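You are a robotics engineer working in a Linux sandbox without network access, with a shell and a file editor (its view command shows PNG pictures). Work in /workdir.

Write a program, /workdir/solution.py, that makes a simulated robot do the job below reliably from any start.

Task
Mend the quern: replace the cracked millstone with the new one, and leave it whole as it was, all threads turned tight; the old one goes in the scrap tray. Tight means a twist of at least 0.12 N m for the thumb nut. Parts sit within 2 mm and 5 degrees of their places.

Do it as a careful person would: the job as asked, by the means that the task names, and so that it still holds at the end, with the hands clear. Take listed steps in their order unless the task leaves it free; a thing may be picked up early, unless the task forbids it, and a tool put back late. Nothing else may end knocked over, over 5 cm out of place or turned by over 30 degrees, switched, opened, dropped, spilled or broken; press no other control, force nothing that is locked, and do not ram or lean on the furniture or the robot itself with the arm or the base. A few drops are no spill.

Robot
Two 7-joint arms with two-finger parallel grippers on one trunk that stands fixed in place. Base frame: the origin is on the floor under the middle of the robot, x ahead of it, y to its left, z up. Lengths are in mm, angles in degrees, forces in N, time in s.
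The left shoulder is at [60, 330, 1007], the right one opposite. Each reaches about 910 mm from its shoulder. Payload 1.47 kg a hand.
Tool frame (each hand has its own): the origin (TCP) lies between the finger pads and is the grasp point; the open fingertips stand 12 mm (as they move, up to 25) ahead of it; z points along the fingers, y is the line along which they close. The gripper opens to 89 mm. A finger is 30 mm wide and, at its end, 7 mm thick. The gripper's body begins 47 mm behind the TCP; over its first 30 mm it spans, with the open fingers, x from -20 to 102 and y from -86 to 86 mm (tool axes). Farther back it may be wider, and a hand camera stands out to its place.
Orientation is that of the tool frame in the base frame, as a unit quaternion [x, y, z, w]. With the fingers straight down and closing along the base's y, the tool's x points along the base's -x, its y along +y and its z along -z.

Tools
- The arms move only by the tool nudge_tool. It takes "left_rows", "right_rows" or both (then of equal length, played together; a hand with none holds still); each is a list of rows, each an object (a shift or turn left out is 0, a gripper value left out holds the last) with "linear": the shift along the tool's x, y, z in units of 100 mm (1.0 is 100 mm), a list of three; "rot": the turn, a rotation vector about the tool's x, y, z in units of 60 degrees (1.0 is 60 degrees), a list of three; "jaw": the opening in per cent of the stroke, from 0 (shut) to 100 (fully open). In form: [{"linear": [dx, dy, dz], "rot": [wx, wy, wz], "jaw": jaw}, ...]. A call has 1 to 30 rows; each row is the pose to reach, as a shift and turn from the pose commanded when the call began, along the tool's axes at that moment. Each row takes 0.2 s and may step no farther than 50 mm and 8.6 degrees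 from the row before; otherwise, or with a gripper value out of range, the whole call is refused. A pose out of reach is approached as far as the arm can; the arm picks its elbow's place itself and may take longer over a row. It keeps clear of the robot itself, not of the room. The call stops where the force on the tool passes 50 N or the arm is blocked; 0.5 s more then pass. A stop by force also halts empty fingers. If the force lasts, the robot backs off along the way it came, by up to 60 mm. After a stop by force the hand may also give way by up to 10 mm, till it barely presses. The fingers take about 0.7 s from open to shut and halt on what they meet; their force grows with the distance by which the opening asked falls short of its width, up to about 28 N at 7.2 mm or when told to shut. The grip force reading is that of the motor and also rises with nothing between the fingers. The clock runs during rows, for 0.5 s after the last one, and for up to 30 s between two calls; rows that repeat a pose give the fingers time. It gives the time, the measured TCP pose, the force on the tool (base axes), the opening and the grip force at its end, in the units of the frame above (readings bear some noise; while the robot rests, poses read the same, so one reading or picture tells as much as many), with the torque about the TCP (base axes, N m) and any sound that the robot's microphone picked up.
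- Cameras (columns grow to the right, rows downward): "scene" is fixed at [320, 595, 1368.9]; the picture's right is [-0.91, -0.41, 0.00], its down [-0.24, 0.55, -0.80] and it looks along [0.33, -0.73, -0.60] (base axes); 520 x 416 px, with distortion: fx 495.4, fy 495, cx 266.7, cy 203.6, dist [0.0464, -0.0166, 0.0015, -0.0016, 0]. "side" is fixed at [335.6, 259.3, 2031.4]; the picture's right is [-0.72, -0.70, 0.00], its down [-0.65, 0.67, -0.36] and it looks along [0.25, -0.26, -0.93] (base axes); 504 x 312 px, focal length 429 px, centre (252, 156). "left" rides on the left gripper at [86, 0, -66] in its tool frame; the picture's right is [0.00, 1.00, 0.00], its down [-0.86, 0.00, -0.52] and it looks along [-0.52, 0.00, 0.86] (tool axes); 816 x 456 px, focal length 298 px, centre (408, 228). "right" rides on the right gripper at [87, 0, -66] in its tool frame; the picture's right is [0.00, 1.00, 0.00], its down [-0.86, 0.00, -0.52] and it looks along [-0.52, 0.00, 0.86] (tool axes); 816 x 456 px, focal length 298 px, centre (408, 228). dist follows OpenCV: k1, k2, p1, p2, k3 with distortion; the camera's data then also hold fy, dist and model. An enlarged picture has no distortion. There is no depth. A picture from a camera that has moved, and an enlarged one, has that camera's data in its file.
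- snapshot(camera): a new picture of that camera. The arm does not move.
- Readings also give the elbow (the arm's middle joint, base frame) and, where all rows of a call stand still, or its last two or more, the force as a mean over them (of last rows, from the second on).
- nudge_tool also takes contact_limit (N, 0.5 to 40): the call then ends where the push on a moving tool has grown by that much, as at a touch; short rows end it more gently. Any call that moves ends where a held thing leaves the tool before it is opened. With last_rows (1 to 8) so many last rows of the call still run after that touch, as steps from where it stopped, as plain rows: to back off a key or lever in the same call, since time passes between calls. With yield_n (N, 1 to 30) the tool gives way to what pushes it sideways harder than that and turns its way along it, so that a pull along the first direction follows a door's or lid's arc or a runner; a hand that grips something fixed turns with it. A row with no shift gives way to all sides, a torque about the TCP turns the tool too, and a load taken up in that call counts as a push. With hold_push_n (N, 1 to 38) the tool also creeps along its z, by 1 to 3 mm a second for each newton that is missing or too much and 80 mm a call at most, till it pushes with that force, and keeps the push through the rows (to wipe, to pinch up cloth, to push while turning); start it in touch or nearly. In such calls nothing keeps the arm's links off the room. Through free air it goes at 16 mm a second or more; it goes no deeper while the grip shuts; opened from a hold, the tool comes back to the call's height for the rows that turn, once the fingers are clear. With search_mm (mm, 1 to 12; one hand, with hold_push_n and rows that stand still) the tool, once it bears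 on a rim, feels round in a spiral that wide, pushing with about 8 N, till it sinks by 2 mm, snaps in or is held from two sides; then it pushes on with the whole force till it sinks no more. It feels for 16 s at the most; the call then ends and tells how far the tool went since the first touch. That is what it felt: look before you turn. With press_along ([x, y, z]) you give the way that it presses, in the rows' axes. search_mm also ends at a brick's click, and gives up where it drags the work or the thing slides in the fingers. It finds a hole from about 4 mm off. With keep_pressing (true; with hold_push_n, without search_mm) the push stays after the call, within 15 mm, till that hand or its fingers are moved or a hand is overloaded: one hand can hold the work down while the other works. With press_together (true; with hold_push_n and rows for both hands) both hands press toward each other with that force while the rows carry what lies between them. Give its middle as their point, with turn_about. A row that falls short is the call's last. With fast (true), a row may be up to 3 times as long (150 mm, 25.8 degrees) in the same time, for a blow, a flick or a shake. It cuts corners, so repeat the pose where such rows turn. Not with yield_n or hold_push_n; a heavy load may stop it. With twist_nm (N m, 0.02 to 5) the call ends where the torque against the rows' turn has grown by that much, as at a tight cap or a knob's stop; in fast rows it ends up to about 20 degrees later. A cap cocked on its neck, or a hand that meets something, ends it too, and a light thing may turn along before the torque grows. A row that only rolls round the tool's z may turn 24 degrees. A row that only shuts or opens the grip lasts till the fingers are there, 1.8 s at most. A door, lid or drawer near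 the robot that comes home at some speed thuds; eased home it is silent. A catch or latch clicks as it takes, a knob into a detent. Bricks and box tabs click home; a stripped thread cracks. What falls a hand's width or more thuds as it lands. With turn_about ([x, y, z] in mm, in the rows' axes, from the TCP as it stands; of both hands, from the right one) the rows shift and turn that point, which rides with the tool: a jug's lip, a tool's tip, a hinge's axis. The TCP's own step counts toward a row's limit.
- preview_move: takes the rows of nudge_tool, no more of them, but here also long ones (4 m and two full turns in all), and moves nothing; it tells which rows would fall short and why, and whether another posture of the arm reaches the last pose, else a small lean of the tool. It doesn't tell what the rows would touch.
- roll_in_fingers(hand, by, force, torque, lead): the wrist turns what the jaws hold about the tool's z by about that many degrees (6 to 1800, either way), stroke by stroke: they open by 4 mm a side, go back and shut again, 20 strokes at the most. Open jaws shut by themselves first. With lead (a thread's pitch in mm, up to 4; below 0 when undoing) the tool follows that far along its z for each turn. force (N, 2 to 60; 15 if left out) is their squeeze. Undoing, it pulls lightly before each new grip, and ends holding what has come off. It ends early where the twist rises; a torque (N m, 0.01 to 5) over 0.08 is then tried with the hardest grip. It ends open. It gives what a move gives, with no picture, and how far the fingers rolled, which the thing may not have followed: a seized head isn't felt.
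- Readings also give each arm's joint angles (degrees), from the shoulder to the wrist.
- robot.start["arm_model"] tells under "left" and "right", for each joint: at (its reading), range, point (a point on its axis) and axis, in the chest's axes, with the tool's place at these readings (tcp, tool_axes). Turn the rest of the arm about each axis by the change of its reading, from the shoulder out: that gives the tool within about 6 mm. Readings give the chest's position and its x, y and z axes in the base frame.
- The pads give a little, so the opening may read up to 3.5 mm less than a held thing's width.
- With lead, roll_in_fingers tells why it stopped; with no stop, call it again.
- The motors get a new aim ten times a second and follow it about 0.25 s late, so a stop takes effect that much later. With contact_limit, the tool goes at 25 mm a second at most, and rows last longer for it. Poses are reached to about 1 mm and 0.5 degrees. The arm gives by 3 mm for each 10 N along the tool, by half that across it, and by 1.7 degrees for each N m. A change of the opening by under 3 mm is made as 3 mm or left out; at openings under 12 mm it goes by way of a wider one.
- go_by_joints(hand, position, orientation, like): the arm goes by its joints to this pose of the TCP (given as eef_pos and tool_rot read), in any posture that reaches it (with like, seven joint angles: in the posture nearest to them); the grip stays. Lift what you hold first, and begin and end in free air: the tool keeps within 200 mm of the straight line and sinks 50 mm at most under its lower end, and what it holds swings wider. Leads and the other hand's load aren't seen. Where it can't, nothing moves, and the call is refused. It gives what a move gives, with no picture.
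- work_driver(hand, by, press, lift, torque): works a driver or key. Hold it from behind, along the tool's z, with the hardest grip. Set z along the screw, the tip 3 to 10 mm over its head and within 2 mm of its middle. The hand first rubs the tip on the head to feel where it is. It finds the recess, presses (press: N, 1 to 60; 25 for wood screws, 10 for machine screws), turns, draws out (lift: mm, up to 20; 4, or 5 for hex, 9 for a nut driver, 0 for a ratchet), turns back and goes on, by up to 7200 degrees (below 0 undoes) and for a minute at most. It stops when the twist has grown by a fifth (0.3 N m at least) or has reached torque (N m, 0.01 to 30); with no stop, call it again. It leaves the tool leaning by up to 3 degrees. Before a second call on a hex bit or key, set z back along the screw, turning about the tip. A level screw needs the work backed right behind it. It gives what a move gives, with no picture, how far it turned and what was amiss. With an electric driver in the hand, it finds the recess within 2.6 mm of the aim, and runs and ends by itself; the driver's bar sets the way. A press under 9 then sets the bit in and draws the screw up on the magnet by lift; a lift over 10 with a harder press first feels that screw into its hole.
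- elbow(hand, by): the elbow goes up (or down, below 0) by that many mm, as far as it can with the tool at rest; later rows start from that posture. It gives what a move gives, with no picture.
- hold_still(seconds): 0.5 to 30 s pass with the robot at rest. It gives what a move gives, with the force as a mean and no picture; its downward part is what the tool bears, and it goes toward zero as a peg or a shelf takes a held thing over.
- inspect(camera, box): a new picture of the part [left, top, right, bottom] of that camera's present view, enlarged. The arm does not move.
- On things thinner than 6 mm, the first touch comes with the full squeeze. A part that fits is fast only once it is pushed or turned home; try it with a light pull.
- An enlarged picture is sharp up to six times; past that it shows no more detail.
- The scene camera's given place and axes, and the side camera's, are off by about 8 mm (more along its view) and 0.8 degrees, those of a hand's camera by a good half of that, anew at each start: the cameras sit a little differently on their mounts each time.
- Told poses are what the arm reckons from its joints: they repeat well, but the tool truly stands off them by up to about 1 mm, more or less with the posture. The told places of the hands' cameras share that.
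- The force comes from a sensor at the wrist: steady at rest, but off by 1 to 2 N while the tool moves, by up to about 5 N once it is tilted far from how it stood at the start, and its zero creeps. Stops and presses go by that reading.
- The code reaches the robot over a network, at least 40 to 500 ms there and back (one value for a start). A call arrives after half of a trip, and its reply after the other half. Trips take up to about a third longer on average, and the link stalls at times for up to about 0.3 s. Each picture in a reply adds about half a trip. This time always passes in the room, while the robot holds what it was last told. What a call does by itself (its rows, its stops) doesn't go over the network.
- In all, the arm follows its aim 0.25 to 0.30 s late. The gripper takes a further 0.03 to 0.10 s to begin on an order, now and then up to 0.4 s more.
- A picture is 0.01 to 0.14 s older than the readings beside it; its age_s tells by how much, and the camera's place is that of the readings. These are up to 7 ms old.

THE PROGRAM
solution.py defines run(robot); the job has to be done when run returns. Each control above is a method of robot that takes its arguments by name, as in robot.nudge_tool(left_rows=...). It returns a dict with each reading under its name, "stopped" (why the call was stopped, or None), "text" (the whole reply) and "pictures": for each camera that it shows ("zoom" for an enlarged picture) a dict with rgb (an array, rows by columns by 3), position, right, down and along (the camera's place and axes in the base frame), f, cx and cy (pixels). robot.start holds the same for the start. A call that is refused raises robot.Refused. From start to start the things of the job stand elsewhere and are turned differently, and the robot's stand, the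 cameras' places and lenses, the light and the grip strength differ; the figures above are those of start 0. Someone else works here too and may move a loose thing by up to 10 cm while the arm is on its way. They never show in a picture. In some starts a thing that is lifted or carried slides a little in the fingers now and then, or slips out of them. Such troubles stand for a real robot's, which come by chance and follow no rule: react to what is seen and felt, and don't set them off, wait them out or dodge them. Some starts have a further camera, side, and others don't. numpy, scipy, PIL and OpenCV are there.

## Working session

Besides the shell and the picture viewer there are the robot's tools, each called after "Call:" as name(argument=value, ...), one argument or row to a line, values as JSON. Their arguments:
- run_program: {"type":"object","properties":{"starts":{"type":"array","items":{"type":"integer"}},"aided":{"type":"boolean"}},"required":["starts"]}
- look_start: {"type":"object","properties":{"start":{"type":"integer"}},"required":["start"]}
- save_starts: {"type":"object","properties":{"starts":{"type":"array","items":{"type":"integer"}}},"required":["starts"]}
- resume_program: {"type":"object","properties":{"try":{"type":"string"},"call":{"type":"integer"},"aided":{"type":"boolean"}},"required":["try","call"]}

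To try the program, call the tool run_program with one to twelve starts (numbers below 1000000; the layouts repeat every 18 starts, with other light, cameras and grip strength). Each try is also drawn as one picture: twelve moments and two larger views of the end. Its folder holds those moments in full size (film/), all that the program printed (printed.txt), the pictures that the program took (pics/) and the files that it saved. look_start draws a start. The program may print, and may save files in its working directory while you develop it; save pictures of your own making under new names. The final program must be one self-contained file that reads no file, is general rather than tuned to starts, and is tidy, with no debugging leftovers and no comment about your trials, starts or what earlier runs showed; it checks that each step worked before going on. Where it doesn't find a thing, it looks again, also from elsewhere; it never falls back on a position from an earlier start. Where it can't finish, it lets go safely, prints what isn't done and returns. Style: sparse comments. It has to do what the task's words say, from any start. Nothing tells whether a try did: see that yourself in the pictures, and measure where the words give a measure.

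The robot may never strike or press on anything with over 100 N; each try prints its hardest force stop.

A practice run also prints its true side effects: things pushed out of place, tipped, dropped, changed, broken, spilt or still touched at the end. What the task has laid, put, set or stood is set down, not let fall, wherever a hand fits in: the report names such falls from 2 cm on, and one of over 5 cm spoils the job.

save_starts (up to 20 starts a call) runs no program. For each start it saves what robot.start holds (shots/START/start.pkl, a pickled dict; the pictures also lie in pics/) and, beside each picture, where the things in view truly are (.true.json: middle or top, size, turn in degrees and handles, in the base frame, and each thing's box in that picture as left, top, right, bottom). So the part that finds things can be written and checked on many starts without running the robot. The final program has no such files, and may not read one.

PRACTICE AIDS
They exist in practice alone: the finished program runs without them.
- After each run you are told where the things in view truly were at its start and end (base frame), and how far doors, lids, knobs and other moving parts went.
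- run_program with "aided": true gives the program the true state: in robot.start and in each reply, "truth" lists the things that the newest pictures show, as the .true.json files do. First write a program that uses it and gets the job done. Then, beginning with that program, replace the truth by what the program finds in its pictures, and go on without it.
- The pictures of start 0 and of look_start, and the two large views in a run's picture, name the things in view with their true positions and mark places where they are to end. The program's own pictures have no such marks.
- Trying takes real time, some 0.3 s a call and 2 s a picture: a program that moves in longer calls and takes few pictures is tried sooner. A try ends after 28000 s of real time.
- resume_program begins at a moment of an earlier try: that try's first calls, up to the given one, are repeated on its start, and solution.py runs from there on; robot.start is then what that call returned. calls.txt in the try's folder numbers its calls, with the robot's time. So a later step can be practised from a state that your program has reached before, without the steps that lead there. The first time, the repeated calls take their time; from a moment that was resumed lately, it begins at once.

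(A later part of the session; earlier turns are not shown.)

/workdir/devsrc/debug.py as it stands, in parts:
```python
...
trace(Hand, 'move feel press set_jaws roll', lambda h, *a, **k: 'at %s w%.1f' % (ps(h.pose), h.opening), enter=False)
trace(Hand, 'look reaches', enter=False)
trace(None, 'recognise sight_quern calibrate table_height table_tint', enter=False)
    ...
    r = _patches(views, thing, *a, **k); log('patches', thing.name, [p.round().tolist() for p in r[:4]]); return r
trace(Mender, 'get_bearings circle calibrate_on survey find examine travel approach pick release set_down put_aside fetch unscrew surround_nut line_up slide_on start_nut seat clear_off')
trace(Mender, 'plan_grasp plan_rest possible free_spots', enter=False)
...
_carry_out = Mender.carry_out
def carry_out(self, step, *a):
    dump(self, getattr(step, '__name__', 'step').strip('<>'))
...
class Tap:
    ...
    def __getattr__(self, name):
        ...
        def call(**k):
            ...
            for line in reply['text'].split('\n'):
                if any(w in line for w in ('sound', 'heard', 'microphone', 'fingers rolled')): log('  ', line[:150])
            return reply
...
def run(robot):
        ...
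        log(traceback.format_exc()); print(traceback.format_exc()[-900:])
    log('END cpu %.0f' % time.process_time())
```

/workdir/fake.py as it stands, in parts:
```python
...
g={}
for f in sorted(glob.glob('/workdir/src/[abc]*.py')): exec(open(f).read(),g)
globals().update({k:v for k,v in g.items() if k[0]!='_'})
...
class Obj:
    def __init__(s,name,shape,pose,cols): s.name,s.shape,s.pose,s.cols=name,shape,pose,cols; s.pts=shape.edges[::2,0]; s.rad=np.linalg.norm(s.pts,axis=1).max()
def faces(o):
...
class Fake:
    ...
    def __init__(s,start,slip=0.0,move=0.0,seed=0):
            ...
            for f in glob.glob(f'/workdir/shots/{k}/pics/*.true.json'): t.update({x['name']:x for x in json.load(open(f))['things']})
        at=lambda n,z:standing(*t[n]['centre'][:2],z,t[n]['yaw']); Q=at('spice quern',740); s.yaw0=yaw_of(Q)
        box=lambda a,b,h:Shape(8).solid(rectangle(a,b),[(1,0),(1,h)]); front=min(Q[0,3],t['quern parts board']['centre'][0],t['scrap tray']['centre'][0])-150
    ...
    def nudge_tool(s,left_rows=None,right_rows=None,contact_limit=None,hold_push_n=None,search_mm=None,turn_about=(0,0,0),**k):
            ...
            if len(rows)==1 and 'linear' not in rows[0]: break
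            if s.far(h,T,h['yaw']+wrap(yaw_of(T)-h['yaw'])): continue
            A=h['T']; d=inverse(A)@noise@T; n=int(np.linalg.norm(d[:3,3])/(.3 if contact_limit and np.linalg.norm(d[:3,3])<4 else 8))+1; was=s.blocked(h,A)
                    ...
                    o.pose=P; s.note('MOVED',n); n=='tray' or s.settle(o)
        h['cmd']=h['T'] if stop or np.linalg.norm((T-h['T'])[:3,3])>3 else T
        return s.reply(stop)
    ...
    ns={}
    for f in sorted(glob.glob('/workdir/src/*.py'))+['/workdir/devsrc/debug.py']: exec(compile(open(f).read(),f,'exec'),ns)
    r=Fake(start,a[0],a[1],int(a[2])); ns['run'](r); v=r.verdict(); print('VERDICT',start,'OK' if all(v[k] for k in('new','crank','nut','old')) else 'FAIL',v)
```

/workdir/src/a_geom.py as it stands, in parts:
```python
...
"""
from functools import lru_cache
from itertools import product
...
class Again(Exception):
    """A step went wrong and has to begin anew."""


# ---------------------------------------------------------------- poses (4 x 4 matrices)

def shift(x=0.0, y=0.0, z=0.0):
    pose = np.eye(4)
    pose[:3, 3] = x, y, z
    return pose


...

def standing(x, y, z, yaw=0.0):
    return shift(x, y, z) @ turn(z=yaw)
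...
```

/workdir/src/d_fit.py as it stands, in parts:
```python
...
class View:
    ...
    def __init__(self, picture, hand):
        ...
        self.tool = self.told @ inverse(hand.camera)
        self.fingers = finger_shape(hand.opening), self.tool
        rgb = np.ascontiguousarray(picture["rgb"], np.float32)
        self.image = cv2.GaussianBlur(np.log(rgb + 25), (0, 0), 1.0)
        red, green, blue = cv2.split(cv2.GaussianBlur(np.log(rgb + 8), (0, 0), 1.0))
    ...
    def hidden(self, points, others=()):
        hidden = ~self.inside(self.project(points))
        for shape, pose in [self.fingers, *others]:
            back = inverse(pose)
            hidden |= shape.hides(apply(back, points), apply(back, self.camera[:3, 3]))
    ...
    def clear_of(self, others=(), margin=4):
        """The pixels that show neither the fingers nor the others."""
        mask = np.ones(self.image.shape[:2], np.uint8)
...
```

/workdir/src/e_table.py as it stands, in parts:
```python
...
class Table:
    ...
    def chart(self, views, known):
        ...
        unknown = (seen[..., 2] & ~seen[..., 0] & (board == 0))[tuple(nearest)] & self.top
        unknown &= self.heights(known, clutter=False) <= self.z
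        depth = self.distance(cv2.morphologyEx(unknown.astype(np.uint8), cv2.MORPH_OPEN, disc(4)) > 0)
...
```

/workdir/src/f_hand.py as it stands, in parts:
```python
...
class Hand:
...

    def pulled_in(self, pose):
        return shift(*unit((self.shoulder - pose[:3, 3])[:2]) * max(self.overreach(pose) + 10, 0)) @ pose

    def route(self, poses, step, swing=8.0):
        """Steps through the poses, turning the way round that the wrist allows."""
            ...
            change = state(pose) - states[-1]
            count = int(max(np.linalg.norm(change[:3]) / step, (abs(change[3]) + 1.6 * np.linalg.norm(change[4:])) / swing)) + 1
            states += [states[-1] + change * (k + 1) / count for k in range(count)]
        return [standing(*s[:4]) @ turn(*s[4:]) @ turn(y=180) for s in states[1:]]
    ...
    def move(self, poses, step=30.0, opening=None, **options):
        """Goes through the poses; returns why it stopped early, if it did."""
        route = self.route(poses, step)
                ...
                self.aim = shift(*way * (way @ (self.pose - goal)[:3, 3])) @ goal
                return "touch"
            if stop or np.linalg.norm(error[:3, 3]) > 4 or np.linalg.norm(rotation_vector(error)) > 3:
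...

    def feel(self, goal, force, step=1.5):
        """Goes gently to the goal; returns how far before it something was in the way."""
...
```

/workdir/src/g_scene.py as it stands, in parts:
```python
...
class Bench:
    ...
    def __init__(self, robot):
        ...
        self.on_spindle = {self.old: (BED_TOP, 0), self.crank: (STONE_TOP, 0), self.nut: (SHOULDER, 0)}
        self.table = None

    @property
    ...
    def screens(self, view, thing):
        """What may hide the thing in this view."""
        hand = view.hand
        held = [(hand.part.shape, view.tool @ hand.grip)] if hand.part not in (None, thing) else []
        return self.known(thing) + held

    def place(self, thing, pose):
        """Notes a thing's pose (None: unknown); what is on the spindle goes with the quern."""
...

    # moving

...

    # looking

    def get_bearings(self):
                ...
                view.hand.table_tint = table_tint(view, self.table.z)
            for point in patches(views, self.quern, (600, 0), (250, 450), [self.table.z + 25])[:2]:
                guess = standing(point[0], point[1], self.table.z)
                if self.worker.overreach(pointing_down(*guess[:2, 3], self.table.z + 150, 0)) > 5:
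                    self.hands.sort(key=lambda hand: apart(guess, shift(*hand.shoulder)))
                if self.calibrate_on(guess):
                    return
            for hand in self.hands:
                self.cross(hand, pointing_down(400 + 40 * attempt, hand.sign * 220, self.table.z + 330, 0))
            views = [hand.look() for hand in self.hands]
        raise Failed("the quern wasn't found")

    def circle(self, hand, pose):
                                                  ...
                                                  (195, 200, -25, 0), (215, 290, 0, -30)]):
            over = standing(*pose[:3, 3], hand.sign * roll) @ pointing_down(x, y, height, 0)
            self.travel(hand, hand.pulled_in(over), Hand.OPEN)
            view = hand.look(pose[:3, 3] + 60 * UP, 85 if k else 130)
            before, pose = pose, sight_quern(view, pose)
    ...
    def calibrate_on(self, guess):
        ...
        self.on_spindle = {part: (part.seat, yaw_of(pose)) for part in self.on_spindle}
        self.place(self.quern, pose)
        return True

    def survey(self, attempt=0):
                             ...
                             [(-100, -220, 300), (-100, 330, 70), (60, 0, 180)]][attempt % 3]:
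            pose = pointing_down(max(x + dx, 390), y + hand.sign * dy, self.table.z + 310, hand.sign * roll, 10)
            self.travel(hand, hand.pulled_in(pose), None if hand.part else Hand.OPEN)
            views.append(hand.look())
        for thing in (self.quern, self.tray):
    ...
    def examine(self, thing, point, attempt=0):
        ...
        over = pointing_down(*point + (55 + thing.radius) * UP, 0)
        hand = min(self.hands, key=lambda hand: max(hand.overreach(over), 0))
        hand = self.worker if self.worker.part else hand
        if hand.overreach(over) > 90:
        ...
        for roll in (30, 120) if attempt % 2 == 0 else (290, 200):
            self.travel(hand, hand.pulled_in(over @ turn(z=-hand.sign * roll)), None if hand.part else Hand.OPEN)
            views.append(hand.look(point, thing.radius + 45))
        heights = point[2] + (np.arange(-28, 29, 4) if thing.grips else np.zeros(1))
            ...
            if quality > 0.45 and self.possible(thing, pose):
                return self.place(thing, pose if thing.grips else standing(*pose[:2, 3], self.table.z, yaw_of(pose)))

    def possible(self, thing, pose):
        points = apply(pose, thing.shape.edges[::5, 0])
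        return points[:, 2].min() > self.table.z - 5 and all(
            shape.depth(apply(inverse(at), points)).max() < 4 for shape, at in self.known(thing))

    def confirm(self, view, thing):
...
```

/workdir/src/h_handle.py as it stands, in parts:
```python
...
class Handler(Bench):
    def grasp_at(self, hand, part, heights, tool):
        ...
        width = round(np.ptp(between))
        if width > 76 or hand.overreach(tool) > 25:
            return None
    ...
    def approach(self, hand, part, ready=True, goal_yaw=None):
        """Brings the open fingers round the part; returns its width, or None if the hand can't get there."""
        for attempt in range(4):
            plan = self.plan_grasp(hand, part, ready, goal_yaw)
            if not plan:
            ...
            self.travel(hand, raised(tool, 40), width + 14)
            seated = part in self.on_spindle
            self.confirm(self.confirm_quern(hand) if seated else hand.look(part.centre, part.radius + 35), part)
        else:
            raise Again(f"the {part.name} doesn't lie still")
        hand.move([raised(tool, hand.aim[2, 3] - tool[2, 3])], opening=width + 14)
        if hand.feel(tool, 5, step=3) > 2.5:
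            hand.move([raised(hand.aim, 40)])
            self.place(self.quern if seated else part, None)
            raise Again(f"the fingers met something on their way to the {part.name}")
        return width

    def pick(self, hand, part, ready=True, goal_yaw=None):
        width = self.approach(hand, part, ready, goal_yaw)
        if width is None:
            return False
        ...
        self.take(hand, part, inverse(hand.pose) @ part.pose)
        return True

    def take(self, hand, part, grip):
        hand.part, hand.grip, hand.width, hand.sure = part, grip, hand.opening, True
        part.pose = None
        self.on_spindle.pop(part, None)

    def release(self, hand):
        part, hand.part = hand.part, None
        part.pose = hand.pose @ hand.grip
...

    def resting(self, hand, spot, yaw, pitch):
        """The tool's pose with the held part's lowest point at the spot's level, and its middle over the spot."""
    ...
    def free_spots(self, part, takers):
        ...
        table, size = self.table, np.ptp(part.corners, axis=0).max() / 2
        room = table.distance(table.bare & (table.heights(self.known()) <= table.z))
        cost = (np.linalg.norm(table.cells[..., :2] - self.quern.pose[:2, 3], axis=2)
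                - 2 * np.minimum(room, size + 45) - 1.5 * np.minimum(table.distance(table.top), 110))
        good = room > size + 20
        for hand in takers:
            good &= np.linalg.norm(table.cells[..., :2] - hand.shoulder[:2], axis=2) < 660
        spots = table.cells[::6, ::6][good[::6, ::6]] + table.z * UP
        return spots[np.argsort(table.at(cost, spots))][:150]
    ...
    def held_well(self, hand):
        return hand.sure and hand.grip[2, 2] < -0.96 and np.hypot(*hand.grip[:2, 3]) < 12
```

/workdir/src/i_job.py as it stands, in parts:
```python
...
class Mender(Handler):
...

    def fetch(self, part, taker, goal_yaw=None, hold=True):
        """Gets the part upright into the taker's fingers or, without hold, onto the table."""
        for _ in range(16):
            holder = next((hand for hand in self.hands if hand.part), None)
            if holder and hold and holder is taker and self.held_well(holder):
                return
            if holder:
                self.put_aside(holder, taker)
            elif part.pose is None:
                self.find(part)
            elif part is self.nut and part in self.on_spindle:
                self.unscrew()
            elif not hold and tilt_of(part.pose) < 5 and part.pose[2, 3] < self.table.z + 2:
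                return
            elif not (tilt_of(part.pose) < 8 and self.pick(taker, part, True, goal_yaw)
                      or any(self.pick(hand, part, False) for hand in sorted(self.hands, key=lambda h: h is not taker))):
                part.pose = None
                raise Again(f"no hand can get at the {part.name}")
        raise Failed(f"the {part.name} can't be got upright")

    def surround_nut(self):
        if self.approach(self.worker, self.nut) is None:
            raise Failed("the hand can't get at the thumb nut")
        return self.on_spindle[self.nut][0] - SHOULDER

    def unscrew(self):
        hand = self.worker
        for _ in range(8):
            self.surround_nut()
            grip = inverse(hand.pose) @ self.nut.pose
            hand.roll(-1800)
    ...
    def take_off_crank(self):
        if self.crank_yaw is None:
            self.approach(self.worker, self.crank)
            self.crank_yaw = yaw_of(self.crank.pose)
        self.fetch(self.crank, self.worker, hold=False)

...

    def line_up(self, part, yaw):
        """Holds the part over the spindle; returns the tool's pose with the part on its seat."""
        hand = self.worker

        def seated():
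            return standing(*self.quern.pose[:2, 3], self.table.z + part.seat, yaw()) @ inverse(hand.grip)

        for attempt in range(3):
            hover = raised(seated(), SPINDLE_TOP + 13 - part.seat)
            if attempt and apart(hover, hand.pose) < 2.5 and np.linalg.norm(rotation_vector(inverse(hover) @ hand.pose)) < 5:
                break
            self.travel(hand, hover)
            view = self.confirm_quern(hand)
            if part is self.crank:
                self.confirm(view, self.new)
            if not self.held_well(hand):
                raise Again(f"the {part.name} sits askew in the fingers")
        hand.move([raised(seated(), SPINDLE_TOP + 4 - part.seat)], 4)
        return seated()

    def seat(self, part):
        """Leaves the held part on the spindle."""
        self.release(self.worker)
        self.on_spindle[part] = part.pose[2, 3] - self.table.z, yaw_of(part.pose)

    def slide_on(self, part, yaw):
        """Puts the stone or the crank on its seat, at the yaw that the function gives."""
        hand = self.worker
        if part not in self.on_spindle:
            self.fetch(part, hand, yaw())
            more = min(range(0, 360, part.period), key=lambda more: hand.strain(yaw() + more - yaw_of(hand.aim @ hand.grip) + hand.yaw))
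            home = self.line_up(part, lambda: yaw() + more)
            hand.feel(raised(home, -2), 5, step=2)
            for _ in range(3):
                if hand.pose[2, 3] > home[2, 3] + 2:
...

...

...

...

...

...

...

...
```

```bash
cd /workdir && awk '/STEP fit_new/{p=1} p' runs/f3_0/log.txt | grep -v "match\|look(\|reaches" | cut -c1-150 | sed -n '15,62p'
```

```text
 298.7 #174      confirm -> None (610.1 122.0 747.7 y73.8 t0.0) T[@299 [610.0, 122.0, 748.0] foot 0 y74 t0]
 298.7 #188     plan_grasp(right, new stone, False, None) -> [(607.4 123.7 773.6 y-31.2 t165.0), 58]  
 299.8 #189     move(right, [(607.4 123.7 813.7 y-31.2 t165.0)], opening=72) ->  at (607.6 123.7 813.8 y-31.2 t165.0) w72.0 
 303.5 #190      move(right, [(607.4 123.7 773.6 y-31.2 t165.0)], 3, contact_limit=5) ->  at (607.7 123.6 773.5 y-31.2 t165.0) w72.0 
 303.5 #190     feel(right, (607.4 123.7 773.6 y-31.2 t165.0), 5, step=3) -> 0.00 at (607.7 123.6 773.5 y-31.2 t165.0) w72.0 
 303.5 #190     approach -> 58 
 304.4 #191    set_jaws(right, 0) -> None at (607.7 123.6 773.5 y-31.2 t165.0) w56.9 
 304.4 #191    pick -> True 
 304.4 #191  line_up(new stone, <lambda>)
 304.4 #191   travel(right, (684.7 -51.1 887.5 y160.8 t165.0))
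 306.3 #192    move(right, [(607.5 123.6 797.5 y-31.2 t165.0)], 5, contact_limit=12) ->  at (607.9 123.4 797.3 y-31.2 t165.0) w56.9 
 310.6 #193    move(right, [(684.7 -51.1 887.5 y160.8 t165.0) of 23], 19, None) -> short at (617.4 100.0 798.0 y-54.1 t165.0) w56.9 
 310.6 #194   measure_grip(view36)
 310.6 #194    measure_grip -> None grip (-3.9 0.1 -25.8 y105.5 t15.0) sure True part (619.1 97.7 772.1 y50.9 t0.0) T[@311 [619.0, 97.7, 772.5] foot 0
 310.6 #194   confirm(view36, quern)
 310.6 #194    confirm -> None (681.5 -49.7 739.5 y-94.1 t0.1) T[@311 [682.0, -50.0, 740.0] foot 0 y-94 t0]
 310.6 #194   travel(right, (684.3 -50.6 887.7 y160.7 t165.0))
 316.1 #195    move(right, [(684.3 -50.6 887.7 y160.7 t165.0) of 20], 19, None) -> short at (617.4 100.0 798.0 y-54.1 t165.0) w56.9 
 316.1 #196   measure_grip(view37)
 316.1 #196    measure_grip -> None grip (-3.9 0.1 -25.8 y105.5 t15.0) sure True part (619.1 97.7 772.1 y50.9 t0.0) T[@316 [619.0, 97.7, 772.5] foot 0
 316.1 #196   confirm(view37, quern)
 316.1 #196    confirm -> None (681.7 -49.9 739.5 y-94.1 t0.1) T[@316 [682.0, -50.0, 740.0] foot 0 y-94 t0]
 316.1 #196   travel(right, (684.4 -50.8 887.7 y160.8 t165.0))
 321.6 #197    move(right, [(684.4 -50.8 887.7 y160.8 t165.0) of 20], 19, None) -> short at (617.4 100.0 798.0 y-54.1 t165.0) w56.9 
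 321.6 #198   measure_grip(view38)
 321.6 #198    measure_grip -> None grip (-3.9 0.1 -25.8 y105.5 t15.0) sure True part (619.1 97.7 772.1 y50.9 t0.0) T[@322 [619.0, 97.7, 772.5] foot 0
 321.6 #198   confirm(view38, quern)
 321.6 #198    confirm -> None (681.8 -50.0 739.4 y-94.1 t0.0) T[@322 [682.0, -50.0, 740.0] foot 0 y-94 t0]
 328.3 #199   move(right, [(684.5 -50.9 878.7 y160.8 t165.0)], 4) -> short at (618.6 96.8 799.3 y-57.2 t165.0) w56.9 
 328.3 #199   line_up -> (684.5 -50.9 831.7 y160.8 t165.0) 
 335.0 #200   move(right, [(684.5 -50.9 829.7 y160.8 t165.0)], 2, contact_limit=5) -> short at (618.6 96.8 799.3 y-57.2 t165.0) w56.9 
 335.0 #200  feel(right, (684.5 -50.9 829.7 y160.8 t165.0), 5, step=2) -> 30.38 at (618.6 96.8 799.3 y-57.2 t165.0) w56.9 
 335.0 #200  seat(new stone)
 335.0 #200   release(right)
 335.9 #201    set_jaws(right, 70.93) -> None at (618.6 96.8 799.3 y-57.2 t165.0) w70.9 
 335.9 #201  travel(right, (681.8 -50.0 875.7 y-57.2 t180.0), 88.70)
 338.0 #202   move(right, [(618.6 96.8 910.6 y-57.2 t165.0)], 20) -> short at (618.4 96.5 817.8 y-57.2 t165.0) w70.9 
 338.0 #203  confirm(view39, quern)
 338.0 #203   confirm -> None (681.8 -50.0 739.5 y-94.1 t0.0) T[@338 [682.0, -50.0, 740.0] foot 0 y-94 t0]
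 338.0 #203  confirm(view39, new stone)
 338.0 #203   !! Again the new stone isn't where it was
 338.0 #203 slide_on(new stone, <lambda>)
 338.0 #203  fetch(new stone, right, -94.22)
 338.0 #203   find(new stone)
 338.0 #203    survey(0)
 338.0 #203     travel(right, (521.8 -280.0 1049.7 y-10.0 t170.0), 88.70)
 339.9 #204      move(right, [(618.4 96.5 910.8 y-57.2 t165.0)], 20) -> short at (618.4 96.5 817.8 y-57.2 t165.0) w70.9 
 339.9 #205     travel(right, (490.3 89.4 1049.7 y-10.0 t170.0), 88.70)
```

```bash
cd /workdir && sed -n '40,41p;53,54p' runs/009_start3/calls.txt | cut -c1-600; head -c 700 runs/009_start3/calls.txt; grep -l "fall short" -r runs/*/printed.txt; grep -h "fall short" runs/008_start0/printed.txt | cut -c1-420 | awk 'NR%12==1' | head -8
```

```text
40 101.2 s nudge_tool
41 101.3 s snapshot
53 125.5 s nudge_tool
54 125.6 s snapshot
1 1.6 s nudge_tool
2 3.7 s nudge_tool
3 6.2 s nudge_tool
4 6.4 s inspect
5 9.7 s nudge_tool
6 13.0 s nudge_tool
7 16.3 s nudge_tool
8 16.4 s inspect
9 20.3 s nudge_tool
10 20.5 s inspect
11 26.1 s nudge_tool
12 26.3 s inspect
13 31.9 s nudge_tool
14 32.1 s inspect
15 37.8 s nudge_tool
16 37.9 s inspect
17 43.7 s nudge_tool
18 44.6 s nudge_tool
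19 49.1 s nudge_tool
20 50.4 s nudge_tool
21 51.7 s nudge_tool
22 52.8 s nudge_tool
23 57.2 s nudge_tool
24 59.1 s nudge_tool
25 62.8 s nudge_tool
26 63.0 s inspect
27 66.9 s nudge_tool
28 67.0 s inspect
29 72.8 s nudge_tool
30 72.9 s inspect
31 78.2 s nudge_tool
32 78.4 s inspect
33 83.9 s nudge_tool
34 84.0 s inspect
35 87.5 s nudge_tool
36 91.8 s nuruns/008_start0/printed.txt
(800, 200, 800, -90, 0) {'stopped': None, 'text': 'right hand would fall short: row 8, 9, 10, 11, 12 (row 8: the arm is stretched; short by 23.0 mm and 3.0 degrees; no clear posture reaches the last pose from here)', 'right hand would fall short': 'row 8, 9, 10, 11, 12 (row 8: the arm is stretched; short by 23.0 mm and 3.0 degrees; no clear posture reaches the last pose from here)', 'pictures': {}}
```

```bash
cd /workdir && cat > ed.py <<'EOF'
def sub(f,old,new,count=1):
    p='/workdir/'+(f if '/' in f or f.endswith('.py') else __import__('glob').glob('/workdir/src/'+f+'*')[0][9:]); s=open(p).read()
    assert old in s,(f,old[:60]); assert count!=1 or s.count(old)==1,(f,'many',old[:60]); open(p,'w').write(s.replace(old,new))
def span(f,a,b,new):
    p='/workdir/'+(f if '/' in f or f.endswith('.py') else __import__('glob').glob('/workdir/src/'+f+'*')[0][9:]); s=open(p).read()
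    i=s.index(a); j=s.index(b,i) if b else len(s); open(p,'w').write(s[:i]+new+s[j:])
EOF
python3 - <<'EOF'
from ed import *
sub('a','''    """A step went wrong and has to begin anew."""
''','''    """A step went wrong and has to begin anew."""


class Blocked(Again):
    """Something unforeseen was in the way."""


class OutOfReach(Again):
    """The arm fell short."""
''')
sub('d','''        self.fingers = finger_shape(hand.opening), self.tool
''','''        self.fingers = finger_shape(hand.opening), self.tool
        self.load = [(hand.part.shape, self.tool @ hand.grip)] if hand.part else []
''')
sub('d','for shape, pose in [self.fingers, *others]:\n            for corners','for shape, pose in [self.fingers, *self.load, *others]:\n            for corners')
sub('d','"""The pixels that show neither the fingers nor the others."""','"""The pixels that show neither the fingers, their load nor the others."""')
span('f','    def pulled_in','    def route','''    def pulled_in(self, pose, limit=-15.0):
        return shift(*unit((self.shoulder - pose[:3, 3])[:2]) * max(self.overreach(pose) - limit, 0)) @ pose

''')
sub('f','''            count = int(max(np.linalg.norm(change[:3]) / step, (abs(change[3]) + 1.6 * np.linalg.norm(change[4:])) / swing)) + 1
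''','''            angle = abs(change[3]) + 1.6 * np.linalg.norm(change[4:])
            count = int(max(np.linalg.norm(change[:3]) / step, angle / swing)) + 1
''')
sub('f','"""Goes through the poses; returns why it stopped early, if it did."""','"""Goes through the poses; returns whether a touch ended the move."""')
span('f','                return "touch"','    def feel','''                return True
            if stop or np.linalg.norm(error[:3, 3]) > 4 or np.linalg.norm(rotation_vector(error)) > 3:
                self.aim, self.sure = self.pose, self.sure and not stop
                raise (Blocked if stop else OutOfReach)(f"the {self.side} hand didn't get where it was sent")
            # Each move lands a little off at random, so the readings only trim the reckoned aim.
            self.aim = goal @ shift(*error[:3, 3] / 4) @ turn(*rotation_vector(error) / 4)
        return False

''')
span('g','        hand = view.hand\n        held =','    def place','''        return self.known(thing) + view.load

''')
span('g','    # moving','    # looking','''    def threaded(self, pose):
        """Whether a part in this pose has the spindle through it."""
        return (self.quern.pose is not None and apart(pose, self.quern.pose) < 3.5 and tilt_of(pose) < 10
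                and pose[2, 3] < self.table.z + SPINDLE_TOP)

    def release(self, hand):
        part, hand.part = hand.part, None
        part.pose = hand.pose @ hand.grip
        if self.threaded(part.pose):
            self.on_spindle[part] = part.pose[2, 3] - self.table.z, yaw_of(part.pose)
        hand.set_jaws(hand.width + 14)

    def choose_worker(self, quern):
        over = pointing_down(*quern[:2, 3], self.table.z + 150, 0)
        self.hands.sort(key=lambda hand: (max(hand.overreach(over), 8), hand.sign))

    # moving

    def travel(self, hand, goal, opening=None):
        """Goes to the goal, or as near above it as is clear. What is held is carried low."""
        for other in self.hands:
            if other is not hand:
                self.withdraw(other)
        self.cross(hand, goal, opening)

    def go_near(self, hand, goal):
        with suppress(OutOfReach):
            self.travel(hand, hand.pulled_in(goal), None if hand.part else Hand.OPEN)

    def withdraw(self, hand):
        home = pointing_down(400, hand.sign * 360, self.table.z + 320, hand.sign * 30)
        if apart(hand.pose, home) > 40:
            self.cross(hand, home)

    def cross(self, hand, goal, opening=None):
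        points = [hand_points(round(width)) for width in (hand.opening, opening) if width is not None]
        if hand.part:
            points.append(apply(hand.grip, hand.part.shape.edges[::2, 0]))
        points, step = np.vstack(points), 18 if hand.part else 36
        heights = self.table.heights(self.known(), margin=10)
        poses = [hand.aim] + hand.route([goal], step)
        levels = np.array([pose[2, 3] for pose in poses])
        least = levels + 10 - [self.table.clearance(heights, apply(pose, points)) for pose in poses]
        if apart(hand.aim, goal) > 60:
            lowest = levels - [apply(pose, points)[:, 2].min() for pose in poses]
            least[1:-1] = np.maximum(least, self.table.z + lowest + (32 if hand.part else 150))[1:-1]
        first, last = (raised(poses[k], max(least[k] - levels[k], 0)) for k in (0, -1))
        least[[0, -1]] = first[2, 3], last[2, 3]
        wide = ndimage.maximum_filter1d(least if hand.part else np.maximum(least, levels), 3)
        arch = np.minimum(np.maximum.accumulate(wide), np.maximum.accumulate(wide[::-1])[::-1])
        limit = max(hand.overreach(first), hand.overreach(last), 0)
        poses = [hand.pulled_in(raised(pose, lift), limit) for pose, lift in zip(poses, arch - levels)]
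        if hand.part and first[2, 3] > levels[0] + 3 and hand.move([first], 5, contact_limit=12):
            name = hand.part.name
            self.release(hand)
            raise Again(f"the {name} doesn't come free")
        if opening is not None and first[2, 3] > levels[0] + 3:
            hand.move([first])
        hand.move([first, *poses, last], step + 1, opening)

''')
sub('g','''                if self.worker.overreach(pointing_down(*guess[:2, 3], self.table.z + 150, 0)) > 5:
                    self.hands.sort(key=lambda hand: apart(guess, shift(*hand.shoulder)))
                if self.calibrate_on(guess):
                    return
''','''                self.choose_worker(guess)
                if self.worker.overreach(pointing_down(*point + 120 * UP, 0)) < 30 and self.calibrate_on(guess):
                    return
''')
sub('g','[self.table.z + 25])[:2]','[self.table.z + 25])[:3]')
sub('g','''            over = standing(*pose[:3, 3], hand.sign * roll) @ pointing_down(x, y, height, 0)
            self.travel(hand, hand.pulled_in(over), Hand.OPEN)
''','''            self.go_near(hand, standing(*pose[:3, 3], hand.sign * roll) @ pointing_down(x, y, height, 0))
''')
sub('g','''        self.place(self.quern, pose)
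        return True''','''        self.place(self.quern, pose)
        self.crank_yaw = yaw_of(pose)
        return True''')
sub('g','        self.table = None\n','        self.table = self.crank_yaw = None\n')
sub('g','''            pose = pointing_down(max(x + dx, 390), y + hand.sign * dy, self.table.z + 310, hand.sign * roll, 10)
            self.travel(hand, hand.pulled_in(pose), None if hand.part else Hand.OPEN)
''','''            pose = pointing_down(max(x + dx, 390), y + hand.sign * dy, self.table.z + 310, hand.sign * roll, 10)
            self.go_near(hand, pose)
''')
sub('g','''            self.travel(hand, hand.pulled_in(over @ turn(z=-hand.sign * roll)), None if hand.part else Hand.OPEN)
''','''            self.go_near(hand, over @ turn(z=-hand.sign * roll))
''')
sub('g','key=lambda hand: max(hand.overreach(over), 0))\n        hand = self.worker if self.worker.part else hand','key=lambda hand: (not hand.part, max(hand.overreach(over), 0)))')
sub('g','''                return self.place(thing, pose if thing.grips else standing(*pose[:2, 3], self.table.z, yaw_of(pose)))
''','''                self.place(thing, pose if thing.grips else standing(*pose[:2, 3], self.table.z, yaw_of(pose)))
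                if thing is self.quern:
                    self.choose_worker(pose)
                elif thing is self.nut and self.threaded(pose):
                    self.on_spindle[thing] = pose[2, 3] - self.table.z, 0
                return
''')
sub('a','from functools','from contextlib import suppress\nfrom functools')
span('h','    def release(self','    def resting','')
sub('h','if width > 76 or hand.overreach(tool) > 25:','if width > 76 or hand.overreach(tool) > 30:')
sub('h','''        cost = (np.linalg.norm(table.cells[..., :2] - self.quern.pose[:2, 3], axis=2)
''','''        near = self.worker.pose if self.quern.pose is None else self.quern.pose
        cost = (np.linalg.norm(table.cells[..., :2] - near[:2, 3], axis=2)
''')
sub('h','hand.grip[2, 2] < -0.96','hand.grip[2, 2] < -0.985')
span('i','    def __init__','    def surround_nut','''    def fetch(self, part, taker, goal_yaw=None, hold=True):
        """Gets the part upright into the taker's fingers or, without hold, onto the table."""
        for _ in range(16):
            holder = next((hand for hand in self.hands if hand.part), None)
            if hold and taker.part is part and self.held_well(taker):
                return
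            if holder:
                self.put_aside(holder, taker)
            elif part.pose is None:
                self.find(part)
            elif part is self.nut and part in self.on_spindle:
                self.unscrew()
            elif not hold and tilt_of(part.pose) < 5 and part.pose[2, 3] < self.table.z + 2:
                return
            else:
                self.pick_somehow(part, taker, goal_yaw)
        raise Failed(f"the {part.name} can't be got upright")

    def pick_somehow(self, part, taker, goal_yaw):
        over = pointing_down(*part.centre + 20 * UP, 0)
        hands = sorted(self.hands, key=lambda hand: (max(hand.overreach(over), -10), hand is not taker))
        if part in self.on_spindle:
            hands = self.hands
        if tilt_of(part.pose) < 8 and self.pick(hands[0], part, True, goal_yaw if hands[0] is taker else None):
            return
        if part in self.on_spindle or not any(self.pick(hand, part, False) for hand in hands):
            self.place(self.quern if part in self.on_spindle else part, None)
            raise Again(f"no hand can get at the {part.name}")

''')
span('i','        if self.crank_yaw is None:','        self.fetch(self.crank, self.worker, hold','')
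span('i','    def line_up','    def fit_new_stone','''    def line_up(self, part, yaw):
        """Holds the part over the spindle; returns the tool's pose with the part on its seat."""
        hand = self.worker

        def tool(height):
            return standing(*self.quern.pose[:2, 3], self.table.z + height, yaw) @ inverse(hand.grip)

        for _ in range(3):
            self.travel(hand, tool(SPINDLE_TOP + 11))
            self.confirm_quern(hand)
            if not self.held_well(hand):
                raise Again(f"the {part.name} sits askew in the fingers")
            error = inverse(hand.pose) @ tool(SPINDLE_TOP + 11)
            if np.hypot(*error[:2, 3]) < 3 and np.linalg.norm(rotation_vector(error)) < 5:
                hand.move([tool(SPINDLE_TOP + 4)], 4)
                return tool(part.seat)
        raise Again(f"the {part.name} can't be lined up with the spindle")

    def give_up_grip(self, reason):
        self.worker.sure = False
        raise Again(reason)

    def slide_on(self, part, yaw):
        """Puts the stone or the crank on its seat at this yaw."""
        hand = self.worker
        self.fetch(part, hand, yaw)
        lag = yaw_of(pointing_down(0, 0, 0, 0) @ hand.grip)
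        home = self.line_up(part, min(yaw + np.arange(0, 360, part.period), key=lambda yaw: hand.strain(yaw - lag)))
        hand.feel(raised(home, -2), 5, step=2)
        for _ in range(3):
            if hand.pose[2, 3] > home[2, 3] + 2:
                hand.press([{}] * 3, 9, search_mm=3)
        if hand.pose[2, 3] > home[2, 3] + 4:
            self.give_up_grip(f"the {part.name} doesn't go on")
        self.release(hand)

    def look_down_at(self, part):
        hand = self.worker
        self.travel(hand, pointing_down(*self.quern.pose[:2, 3], self.table.z + part.seat + 70, hand.yaw), Hand.OPEN)
        self.confirm(self.confirm_quern(hand), part)

    def mount(self, part, yaw):
        hand = self.worker
        if part not in self.on_spindle:
            self.slide_on(part, yaw)
        for attempt in range(3):
            self.look_down_at(part)
            if part not in self.on_spindle or self.on_spindle[part][0] > part.seat + 1.8:
                self.fetch(part, hand, hold=False)
                raise Again(f"the {part.name} wasn't down on its seat")
            error = wrap(yaw - yaw_of(part.pose), part.period)
            if abs(error) < 2.2 or attempt == 2 or not self.pick(hand, part, True, yaw):
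                return
            self.measure_grip(hand.look(apply(hand.pose @ hand.grip, part.middle), part.radius + 20))
            error = wrap(yaw - yaw_of(hand.pose @ hand.grip), part.period)
            hand.move([hand.aim @ hand.grip @ turn(z=error) @ inverse(hand.grip)])
            self.release(hand)

''')
span('i','    def fit_new_stone','    def screw_on_nut','''    def fit_new_stone(self):
        self.mount(self.new, self.crank_yaw)

    def fit_crank(self):
        if self.crank not in self.on_spindle and not self.worker.part:
            self.fit_new_stone()
        self.mount(self.crank, self.crank_yaw + wrap(self.on_spindle[self.new][1] - self.crank_yaw, 60))

    def start_nut(self):
        hand = self.worker
        self.fetch(self.nut, hand)
        home = self.line_up(self.nut, hand.sign * 155 + 135 + yaw_of(pointing_down(0, 0, 0, 0) @ hand.grip))
        hand.feel(raised(home, 3), 3, step=1)
        if hand.pose[2, 3] > home[2, 3] + 8.8:
            hand.press([{}] * 3, 6, search_mm=3)
        if hand.pose[2, 3] > home[2, 3] + 9.5:
            self.give_up_grip("the thumb nut doesn't find its thread")
        rows = [{"rot": (-hand.grip[:3, 2] * k * 8 / 60).tolist()} for k in range(1, 17)]
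        for _ in range(2):
            hand.press(rows, 4, turn_about=hand.grip[:3, 3].tolist())
        self.release(hand)

''')
span('i','    def carry_out','def run','''    def carry_out(self, step):
        for _ in range(10):
            try:
                if self.quern.pose is None or self.tray.pose is None:
                    self.find()
                return step()
            except Again as reason:
                print(f"Trying again: {reason}.")
                if isinstance(reason, Blocked):
                    self.place(self.tray, None)    # has the whole table charted anew
        raise Failed("too many things went wrong")

    def clear_off(self):
        for hand in sorted(self.hands, key=lambda hand: not hand.part):
            with suppress(Again, Failed, self.robot.Refused):
                if hand.part:
                    self.put_aside(hand, hand)
            try:
                if hand.part:
                    hand.feel(raised(hand.aim, self.table.z - hand.aim[2, 3]), 4, step=4)
                    self.release(hand)
                self.withdraw(hand)
            except (Again, self.robot.Refused) as reason:
                print(f"The {hand.side} hand isn't clear: {reason}.")


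''')
sub('devsrc/debug.py',"start_nut seat clear_off","start_nut mount look_down_at clear_off")
sub('devsrc/debug.py',"'look reaches'","'look'")
sub('devsrc/debug.py',"if any(w in line for w in ('sound', 'heard', 'microphone', 'fingers rolled')): log('  ', line[:150])","if any(w in line for w in ('sound', 'heard', 'microphone', 'fingers rolled', 'short', 'reach')) and 'every row' not in line: log('  ', name, line[:230])")
sub('fake.py',"        at=lambda n,z:","        t.setdefault('quern parts board',dict(centre=np.add(t['new millstone']['centre'],[-10,40,0]),yaw=-100))\n        at=lambda n,z:")
sub('fake.py',"            if s.far(h,T,h['yaw']+wrap(yaw_of(T)-h['yaw'])): continue","            if s.far(h,T,h['yaw']+wrap(yaw_of(T)-h['yaw'])): break")
sub('fake.py',"h['cmd']=h['T'] if stop or np.linalg.norm((T-h['T'])[:3,3])>3 else T","T=Ps[-1][0]; h['cmd']=h['T'] if stop or np.abs(T-h['T'])[:3].max()>3 or np.abs(T-h['T'])[:3,:3].max()>.03 else T")
EOF
time ./ff.sh 3 0
```

```text
--- 3
Stopped: there is no room to set the thumb nut down. Not done: take off the thumb nut; take off the crank; put the cracked stone in the scrap tray; fit the new stone; fit the crank; screw the thumb nu
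VERDICT 3 FAIL {'new': False, 'crank': True, 'nut': False, 'old': False, 'yaw': (0.0), 't': 303}
--- 0
Stopped: there is no room to set the thumb nut down. Not done: take off the thumb nut; take off the crank; put the cracked stone in the scrap tray; fit the new stone; fit the crank; screw the thumb nu
VERDICT 0 FAIL {'new': False, 'crank': True, 'nut': False, 'old': False, 'yaw': (0.0), 't': 307}
real	0m40.947s
user	1m18.586s
sys	0m1.844s
```

```bash
cd /workdir && cat > lg.sh <<'EOF'
#!/bin/bash
# lg.sh run pattern lines [skip] : log from the first match on
awk -v P="$2" '$0~P{p=1} p' /workdir/runs/$1*/log.txt | grep -v "${X:-match \|look(}" | sed 's/ t180.0//g; s/(right, /(R /; s/(left, /(L /; s/contact_limit/cl/; s/ -> None//' | tail -n +${4:-1} | head -$3 | cut -c1-${W:-150}
EOF
chmod +x lg.sh; ./lg.sh f3_0 put_aside 8
```

```text
 219.1 #67   put_aside(R right)
 219.1 #67    free_spots(thumb nut, {<Hand object at 0x7f88815d78c0>}) -> []  
 219.1 #67    plan_rest(R [], 0.04, -47.94)  
 219.1 #67    plan_rest(R [], -0.00, -47.94)  
 219.1 #67    find()
 219.1 #67     survey(0)
 219.1 #67      travel(R (522.1 -280.0 1049.7 y-10.0 t170.0), None)
 220.6 #68       move(R [(681.8 -49.8 892.4 y-47.9)], 5, cl=12) -> False at (682.0 -49.4 891.8 y-47.9) w26.2 
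```

```bash
cd /workdir && python3 - <<'EOF'
from ed import *
sub('h','(table.heights(self.known()) <= table.z)','(table.heights(self.known()) < table.z + 1)')
sub('e','clutter=False) <= self.z','clutter=False) < self.z + 1')
EOF
time ./ff.sh 3 0 1 2
```

```text
--- 0
VERDICT 0 OK {'new': True, 'crank': True, 'nut': True, 'old': True, 'yaw': (-0.2), 't': 531}
--- 3
VERDICT 3 OK {'new': True, 'crank': True, 'nut': True, 'old': True, 'yaw': (-0.0), 't': 535}
--- 1
Stopped: there is no room to set the new stone down. Not done: fit the new stone; fit the crank; screw the thumb nut tight.
VERDICT 1 FAIL {'new': False, 'crank': False, 'nut': False, 'old': True, 'yaw': (20.0), 't': 351}
--- 2
VERDICT 2 OK {'new': True, 'crank': True, 'nut': True, 'old': True, 'yaw': (0.2), 't': 526}
real	1m37.673s
user	3m3.147s
sys	0m2.884s
```

```bash
cd /workdir && python3 - <<'EOF'
from ed import *
span('g','    def choose_worker','    # moving','''    def choose_worker(self, quern, part=None):
        """The work on the quern falls to a hand that reaches it, and if possible the part too."""
        def excess(hand, pose, height):
            return 0 if pose is None else max(hand.overreach(pointing_down(*pose[:2, 3], self.table.z + height, 0)), -8)

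        if not any(hand.part for hand in self.hands):
            self.hands.sort(key=lambda hand: (excess(hand, quern, 150), excess(hand, part, 50), hand.sign))

''')
sub('g','''                if thing is self.quern:
                    self.choose_worker(pose)
                elif thing is self.nut''','''                if thing is self.nut''')
sub('i','''    def carry_out(self, step):
        for _ in range(10):
            try:
                if self.quern.pose is None or self.tray.pose is None:
                    self.find()
                return step()
''','''    def carry_out(self, step, part):
        for _ in range(10):
            try:
                if self.quern.pose is None or self.tray.pose is None:
                    self.find()
                if part.pose is None and not any(hand.part for hand in self.hands):
                    self.find(part)
                self.choose_worker(self.quern.pose, part.pose)
                return step()
''')
span('i','    steps = [','    except (Again, Failed, robot.Refused) as reason:\n        print(f"Stopped','''    steps = [("take off the thumb nut", mender.take_off_nut, mender.nut),
             ("take off the crank", mender.take_off_crank, mender.crank),
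             ("put the cracked stone in the scrap tray", mender.scrap_old_stone, mender.old),
             ("fit the new stone", mender.fit_new_stone, mender.new),
             ("fit the crank", mender.fit_crank, mender.crank),
             ("screw the thumb nut tight", mender.screw_on_nut, mender.nut)]
    try:
        mender.get_bearings()
        mender.carry_out(lambda: None, mender.new)
        while steps:
            mender.carry_out(*steps[0][1:])
            print(f"Done: {steps.pop(0)[0]}.")
''')
sub('i',"name for name, _ in steps","step[0] for step in steps")
sub('i','''                if self.quern.pose is None or self.tray.pose is None:
                    self.find()
                if part.pose is None and not any(hand.part for hand in self.hands):
                    self.find(part)
''','''                lost = [] if part.pose is not None or any(hand.part for hand in self.hands) else [part]
                if lost or self.quern.pose is None or self.tray.pose is None:
                    self.find(*lost)
''')
sub('h','''        for hand in takers:
            good &= np.linalg.norm(table.cells[..., :2] - hand.shoulder[:2], axis=2) < 660
''','''        for hand in self.hands:
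            within = np.linalg.norm(table.cells[..., :2] - hand.shoulder[:2], axis=2) < 675
            good &= within | (hand not in takers)
            cost += 150 * within    # leaves room where both hands reach, to pass things on
''')
EOF
(time N=5 ./ff.sh 1 4 5 6 7 8 9 10 11 12 13 14 15 16 17) 2>&1 | grep -v "^---" | cut -c1-130
```

```text
VERDICT 1 OK {'new': True, 'crank': True, 'nut': True, 'old': True, 'yaw': (-0.1), 't': 504}
Trying again: the crank doesn't come free.
Trying again: the thumb nut doesn't find its thread.
VERDICT 4 OK {'new': True, 'crank': True, 'nut': True, 'old': True, 'yaw': (-0.1), 't': 557}
Trying again: the crank doesn't come free.
VERDICT 5 OK {'new': True, 'crank': True, 'nut': True, 'old': True, 'yaw': (-0.4), 't': 512}
VERDICT 6 OK {'new': True, 'crank': True, 'nut': True, 'old': True, 'yaw': (0.1), 't': 484}
VERDICT 7 OK {'new': True, 'crank': True, 'nut': True, 'old': True, 'yaw': (0.0), 't': 516}
Trying again: the right hand didn't get where it was sent.
   [453] COLLISION with card [ 662. -120.  816.]
Trying again: the right hand didn't get where it was sent.
Stopped: too many things went wrong. Not done: fit the crank; screw the thumb nut tight.
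VERDICT 8 FAIL {'new': True, 'crank': False, 'nut': False, 'old': True, 'yaw': (-63.2), 't': 469}
VERDICT 9 OK {'new': True, 'crank': True, 'nut': True, 'old': True, 'yaw': (0.4), 't': 493}
Trying again: the crank doesn't come free.
VERDICT 10 OK {'new': True, 'crank': True, 'nut': True, 'old': True, 'yaw': (0.0), 't': 493}
VERDICT 11 OK {'new': True, 'crank': True, 'nut': True, 'old': True, 'yaw': (-0.1), 't': 489}
Trying again: the thumb nut doesn't find its thread.
VERDICT 12 OK {'new': True, 'crank': True, 'nut': True, 'old': True, 'yaw': (0.1), 't': 540}
VERDICT 13 OK {'new': True, 'crank': True, 'nut': True, 'old': True, 'yaw': (0.1), 't': 524}
Trying again: the crank doesn't come free.
VERDICT 14 OK {'new': True, 'crank': True, 'nut': True, 'old': True, 'yaw': (-0.8), 't': 518}
Trying again: the crank doesn't come free.
Trying again: the new stone doesn't lie still.
VERDICT 15 OK {'new': True, 'crank': True, 'nut': True, 'old': True, 'yaw': (-0.0), 't': 512}
VERDICT 16 OK {'new': True, 'crank': True, 'nut': True, 'old': True, 'yaw': (-0.1), 't': 498}
Trying again: the crank doesn't come free.
Trying again: the crank doesn't come free.
Trying again: the crank doesn't come free.
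VERDICT 17 OK {'new': True, 'crank': True, 'nut': True, 'old': True, 'yaw': (-0.2), 't': 562}

real	6m21.353s
user	11m42.052s
sys	0m10.484s
```

```bash
cd /workdir && python3 - <<'EOF'
from ed import *
span('h','        for attempt in range(4):\n            plan = self.plan_grasp','        hand.move([raised(tool, hand.aim','''        seated = part in self.on_spindle
        for _ in range(4):
            plan = self.plan_grasp(hand, part, ready, goal_yaw)
            if not plan:
                return None
            (tool, width), before = plan, part.pose
            self.travel(hand, raised(tool, 40), width + 14)
            self.confirm(self.confirm_quern(hand) if seated else hand.look(part.centre, part.radius + 35), part)
            if apart(before, part.pose) < 3 and (part is not self.crank or angle_between(before, part.pose) < 4):
                tool = shift(*(part.pose - before)[:3, 3]) @ tool
                break
        else:
            raise Again(f"the {part.name} doesn't lie still")
''')
sub('a','''def standing(''','''def angle_between(a, b):
    return np.linalg.norm(rotation_vector(inverse(a) @ b))


def standing(''')
sub('f','np.linalg.norm(rotation_vector(error)) > 3','angle_between(goal, self.pose) > 3')
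span('i','            error = inverse(hand.pose) @ tool(SPINDLE_TOP + 11)','                hand.move([tool(SP','''            if apart(hand.pose, tool(0)) < 3 and angle_between(hand.pose, tool(0)) < 5:
''')
sub('devsrc/debug.py',"log('END cpu %.0f' % time.process_time())","log('END cpu %.0f rss %d' % (time.process_time(), __import__('resource').getrusage(0).ru_maxrss / 1024))")
EOF
./lg.sh f8_0 "STEP fit_crank" 12 12; ./ff.sh 15; tail -1 runs/f15_0/log.txt; ./build.sh devsrc/debug.py
```

```text
 397.7 #157   fetch(crank, right, -109.18)
 397.7 #157    pick(R crank, True, -109.18)
 397.7 #157     approach(R crank, True, -109.18)
 397.7 #158      plan_grasp(R crank, True, -109.18) -> [(734.1 -174.4 765.9 y160.0), 33]  
 397.7 #158      travel(R (734.1 -174.4 805.9 y160.0), 47)
 401.4 #159       move(R [(734.1 -174.4 805.9 y160.0) of 12], 37, 47) -> False at (734.2 -175.0 805.6 y160.0) w47.0 
 401.4 #160      confirm(view47, crank)
 401.4 #160       confirm (733.9 -174.3 739.7 y160.0 t0.0) T[@401 [733.9, -174.3, 740.0] foot 0 y160 t0]
 401.4 #161      plan_grasp(R crank, True, -109.18) -> [(733.9 -174.3 765.9 y160.0), 33]  
 402.5 #162      move(R [(733.9 -174.3 805.8 y160.0)], opening=47) -> False at (734.2 -174.0 805.4 y160.0) w47.0 
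 406.2 #163       move(R [(733.9 -174.3 765.9 y160.0)], 3, cl=5) -> False at (734.0 -174.8 766.0 y160.0) w47.0 
 406.2 #163      feel(R (733.9 -174.3 765.9 y160.0), 5, step=3) -> 0.00 at (734.0 -174.8 766.0 y160.0) w47.0 
--- 15
Trying again: the crank doesn't come free.
   [423] ROLL on nothing
   [484] ROLL on nothing
   [537] ROLL on nothing
   [590] ROLL on nothing
   [643] ROLL on nothing
   [695] ROLL on nothing
   [748] ROLL on nothing
   [801] ROLL on nothing
   [854] ROLL on nothing
Stopped: the thumb nut doesn't come off. Not done: screw the thumb nut tight.
VERDICT 15 FAIL {'new': True, 'crank': True, 'nut': False, 'old': True, 'yaw': (-0.1), 't': 862}
 862.1 #230 END cpu 53 rss 283
1542 solution.py
```

```bash
cd /workdir && ./lg.sh f8_0 "STEP fit_crank" 7 26; echo; ./lg.sh f15_0 "line_up.thumb" 22
```

```text
 407.1 #164     pick -> True 
 407.1 #164   line_up(crank, -109.18)
 407.1 #164    travel(R (520.4 13.2 886.2 y-109.2))
 408.6 #165     move(R [(733.9 -174.4 776.2 y160.0)], 5, cl=12) -> False at (734.3 -174.4 776.2 y160.0) w32.2 
 414.7 #166        stop: passed its limit
 414.7 #166      !! Blocked the right hand didn't get where it was sent
 414.7 #166 find()

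 350.1 #150  line_up(thumb nut, 85.07)
 350.1 #150   travel(R (501.1 -52.9 893.2 y-20.0 t179.6))
 351.4 #151    move(R [(625.7 -95.7 783.3 y-70.2)], 5, cl=12) -> False at (625.1 -95.6 783.7 y-70.2) w26.1 
 355.9 #152    move(R [(501.1 -52.9 893.2 y-20.0 t179.6) of 13], 19, None) -> False at (500.5 -53.3 893.0 y-20.0 t179.6) w26.1 
 355.9 #153   measure_grip(view40)
 355.9 #153    measure_grip grip (-0.1 0.1 -33.1 y105.3 t0.4) sure True part (500.3 -53.2 860.0 y85.3 t0.0) T[@356 [500.5, -53.3, 859.9] foot 0 y-5 t0
 355.9 #153   confirm(view40, quern)
 355.9 #153    confirm (501.1 -53.0 739.8 y-75.1 t0.1) T[@356 [501.0, -53.0, 740.0] foot 0 y-75 t0]
 357.2 #154   move(R [(501.3 -53.2 886.0 y-20.3 t179.6)], 4) -> False at (501.6 -53.7 886.0 y-20.3 t179.6) w26.1 
 357.2 #154   line_up -> (501.3 -53.2 872.0 y-20.3 t179.6) 
 360.3 #155      stop: the force on the tool changed by as much as was asked
 360.3 #155   move(R [(501.3 -53.2 875.0 y-20.3 t179.6)], 1, cl=3) -> True at (500.8 -52.4 880.0 y-20.3 t179.6) w26.1 
 362.2 #156      stop: the force on the tool changed by as much as was asked
 362.2 #156   move(R [(501.3 -53.2 875.0 y-20.3 t179.6)], 1, cl=3) -> True at (500.8 -52.4 880.0 y-20.3 t179.6) w26.1 
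 362.2 #156  feel(R (501.3 -53.2 875.0 y-20.3 t179.6), 3, step=1) -> 5.00 at (500.8 -52.4 880.0 y-20.3 t179.6) w26.1 
 366.1 #157  press(R [{'rot': [-0.012895994220732062, -0.0019205939749207931, 2.133293490301 of 16], 4, turn_about=[33.06 of 3]) ->  at (500.3 -52.3 8
 370.0 #158  press(R [{'rot': [-0.012895994220732062, -0.0019205939749207931, 2.133293490301 of 16], 4, turn_about=[33.06 of 3]) ->  at (500.7 -52.0 8
 370.0 #158  release(right)
 370.9 #159   set_jaws(R 40.07) at (500.7 -52.0 880.0 y83.7 t179.6) w40.1 
 370.9 #159 surround_nut()
 370.9 #159  approach(R thumb nut)
 370.9 #160   plan_grasp(R thumb nut, True, None) -> [(500.6 -52.2 880.7 y84.1), 27]  
```

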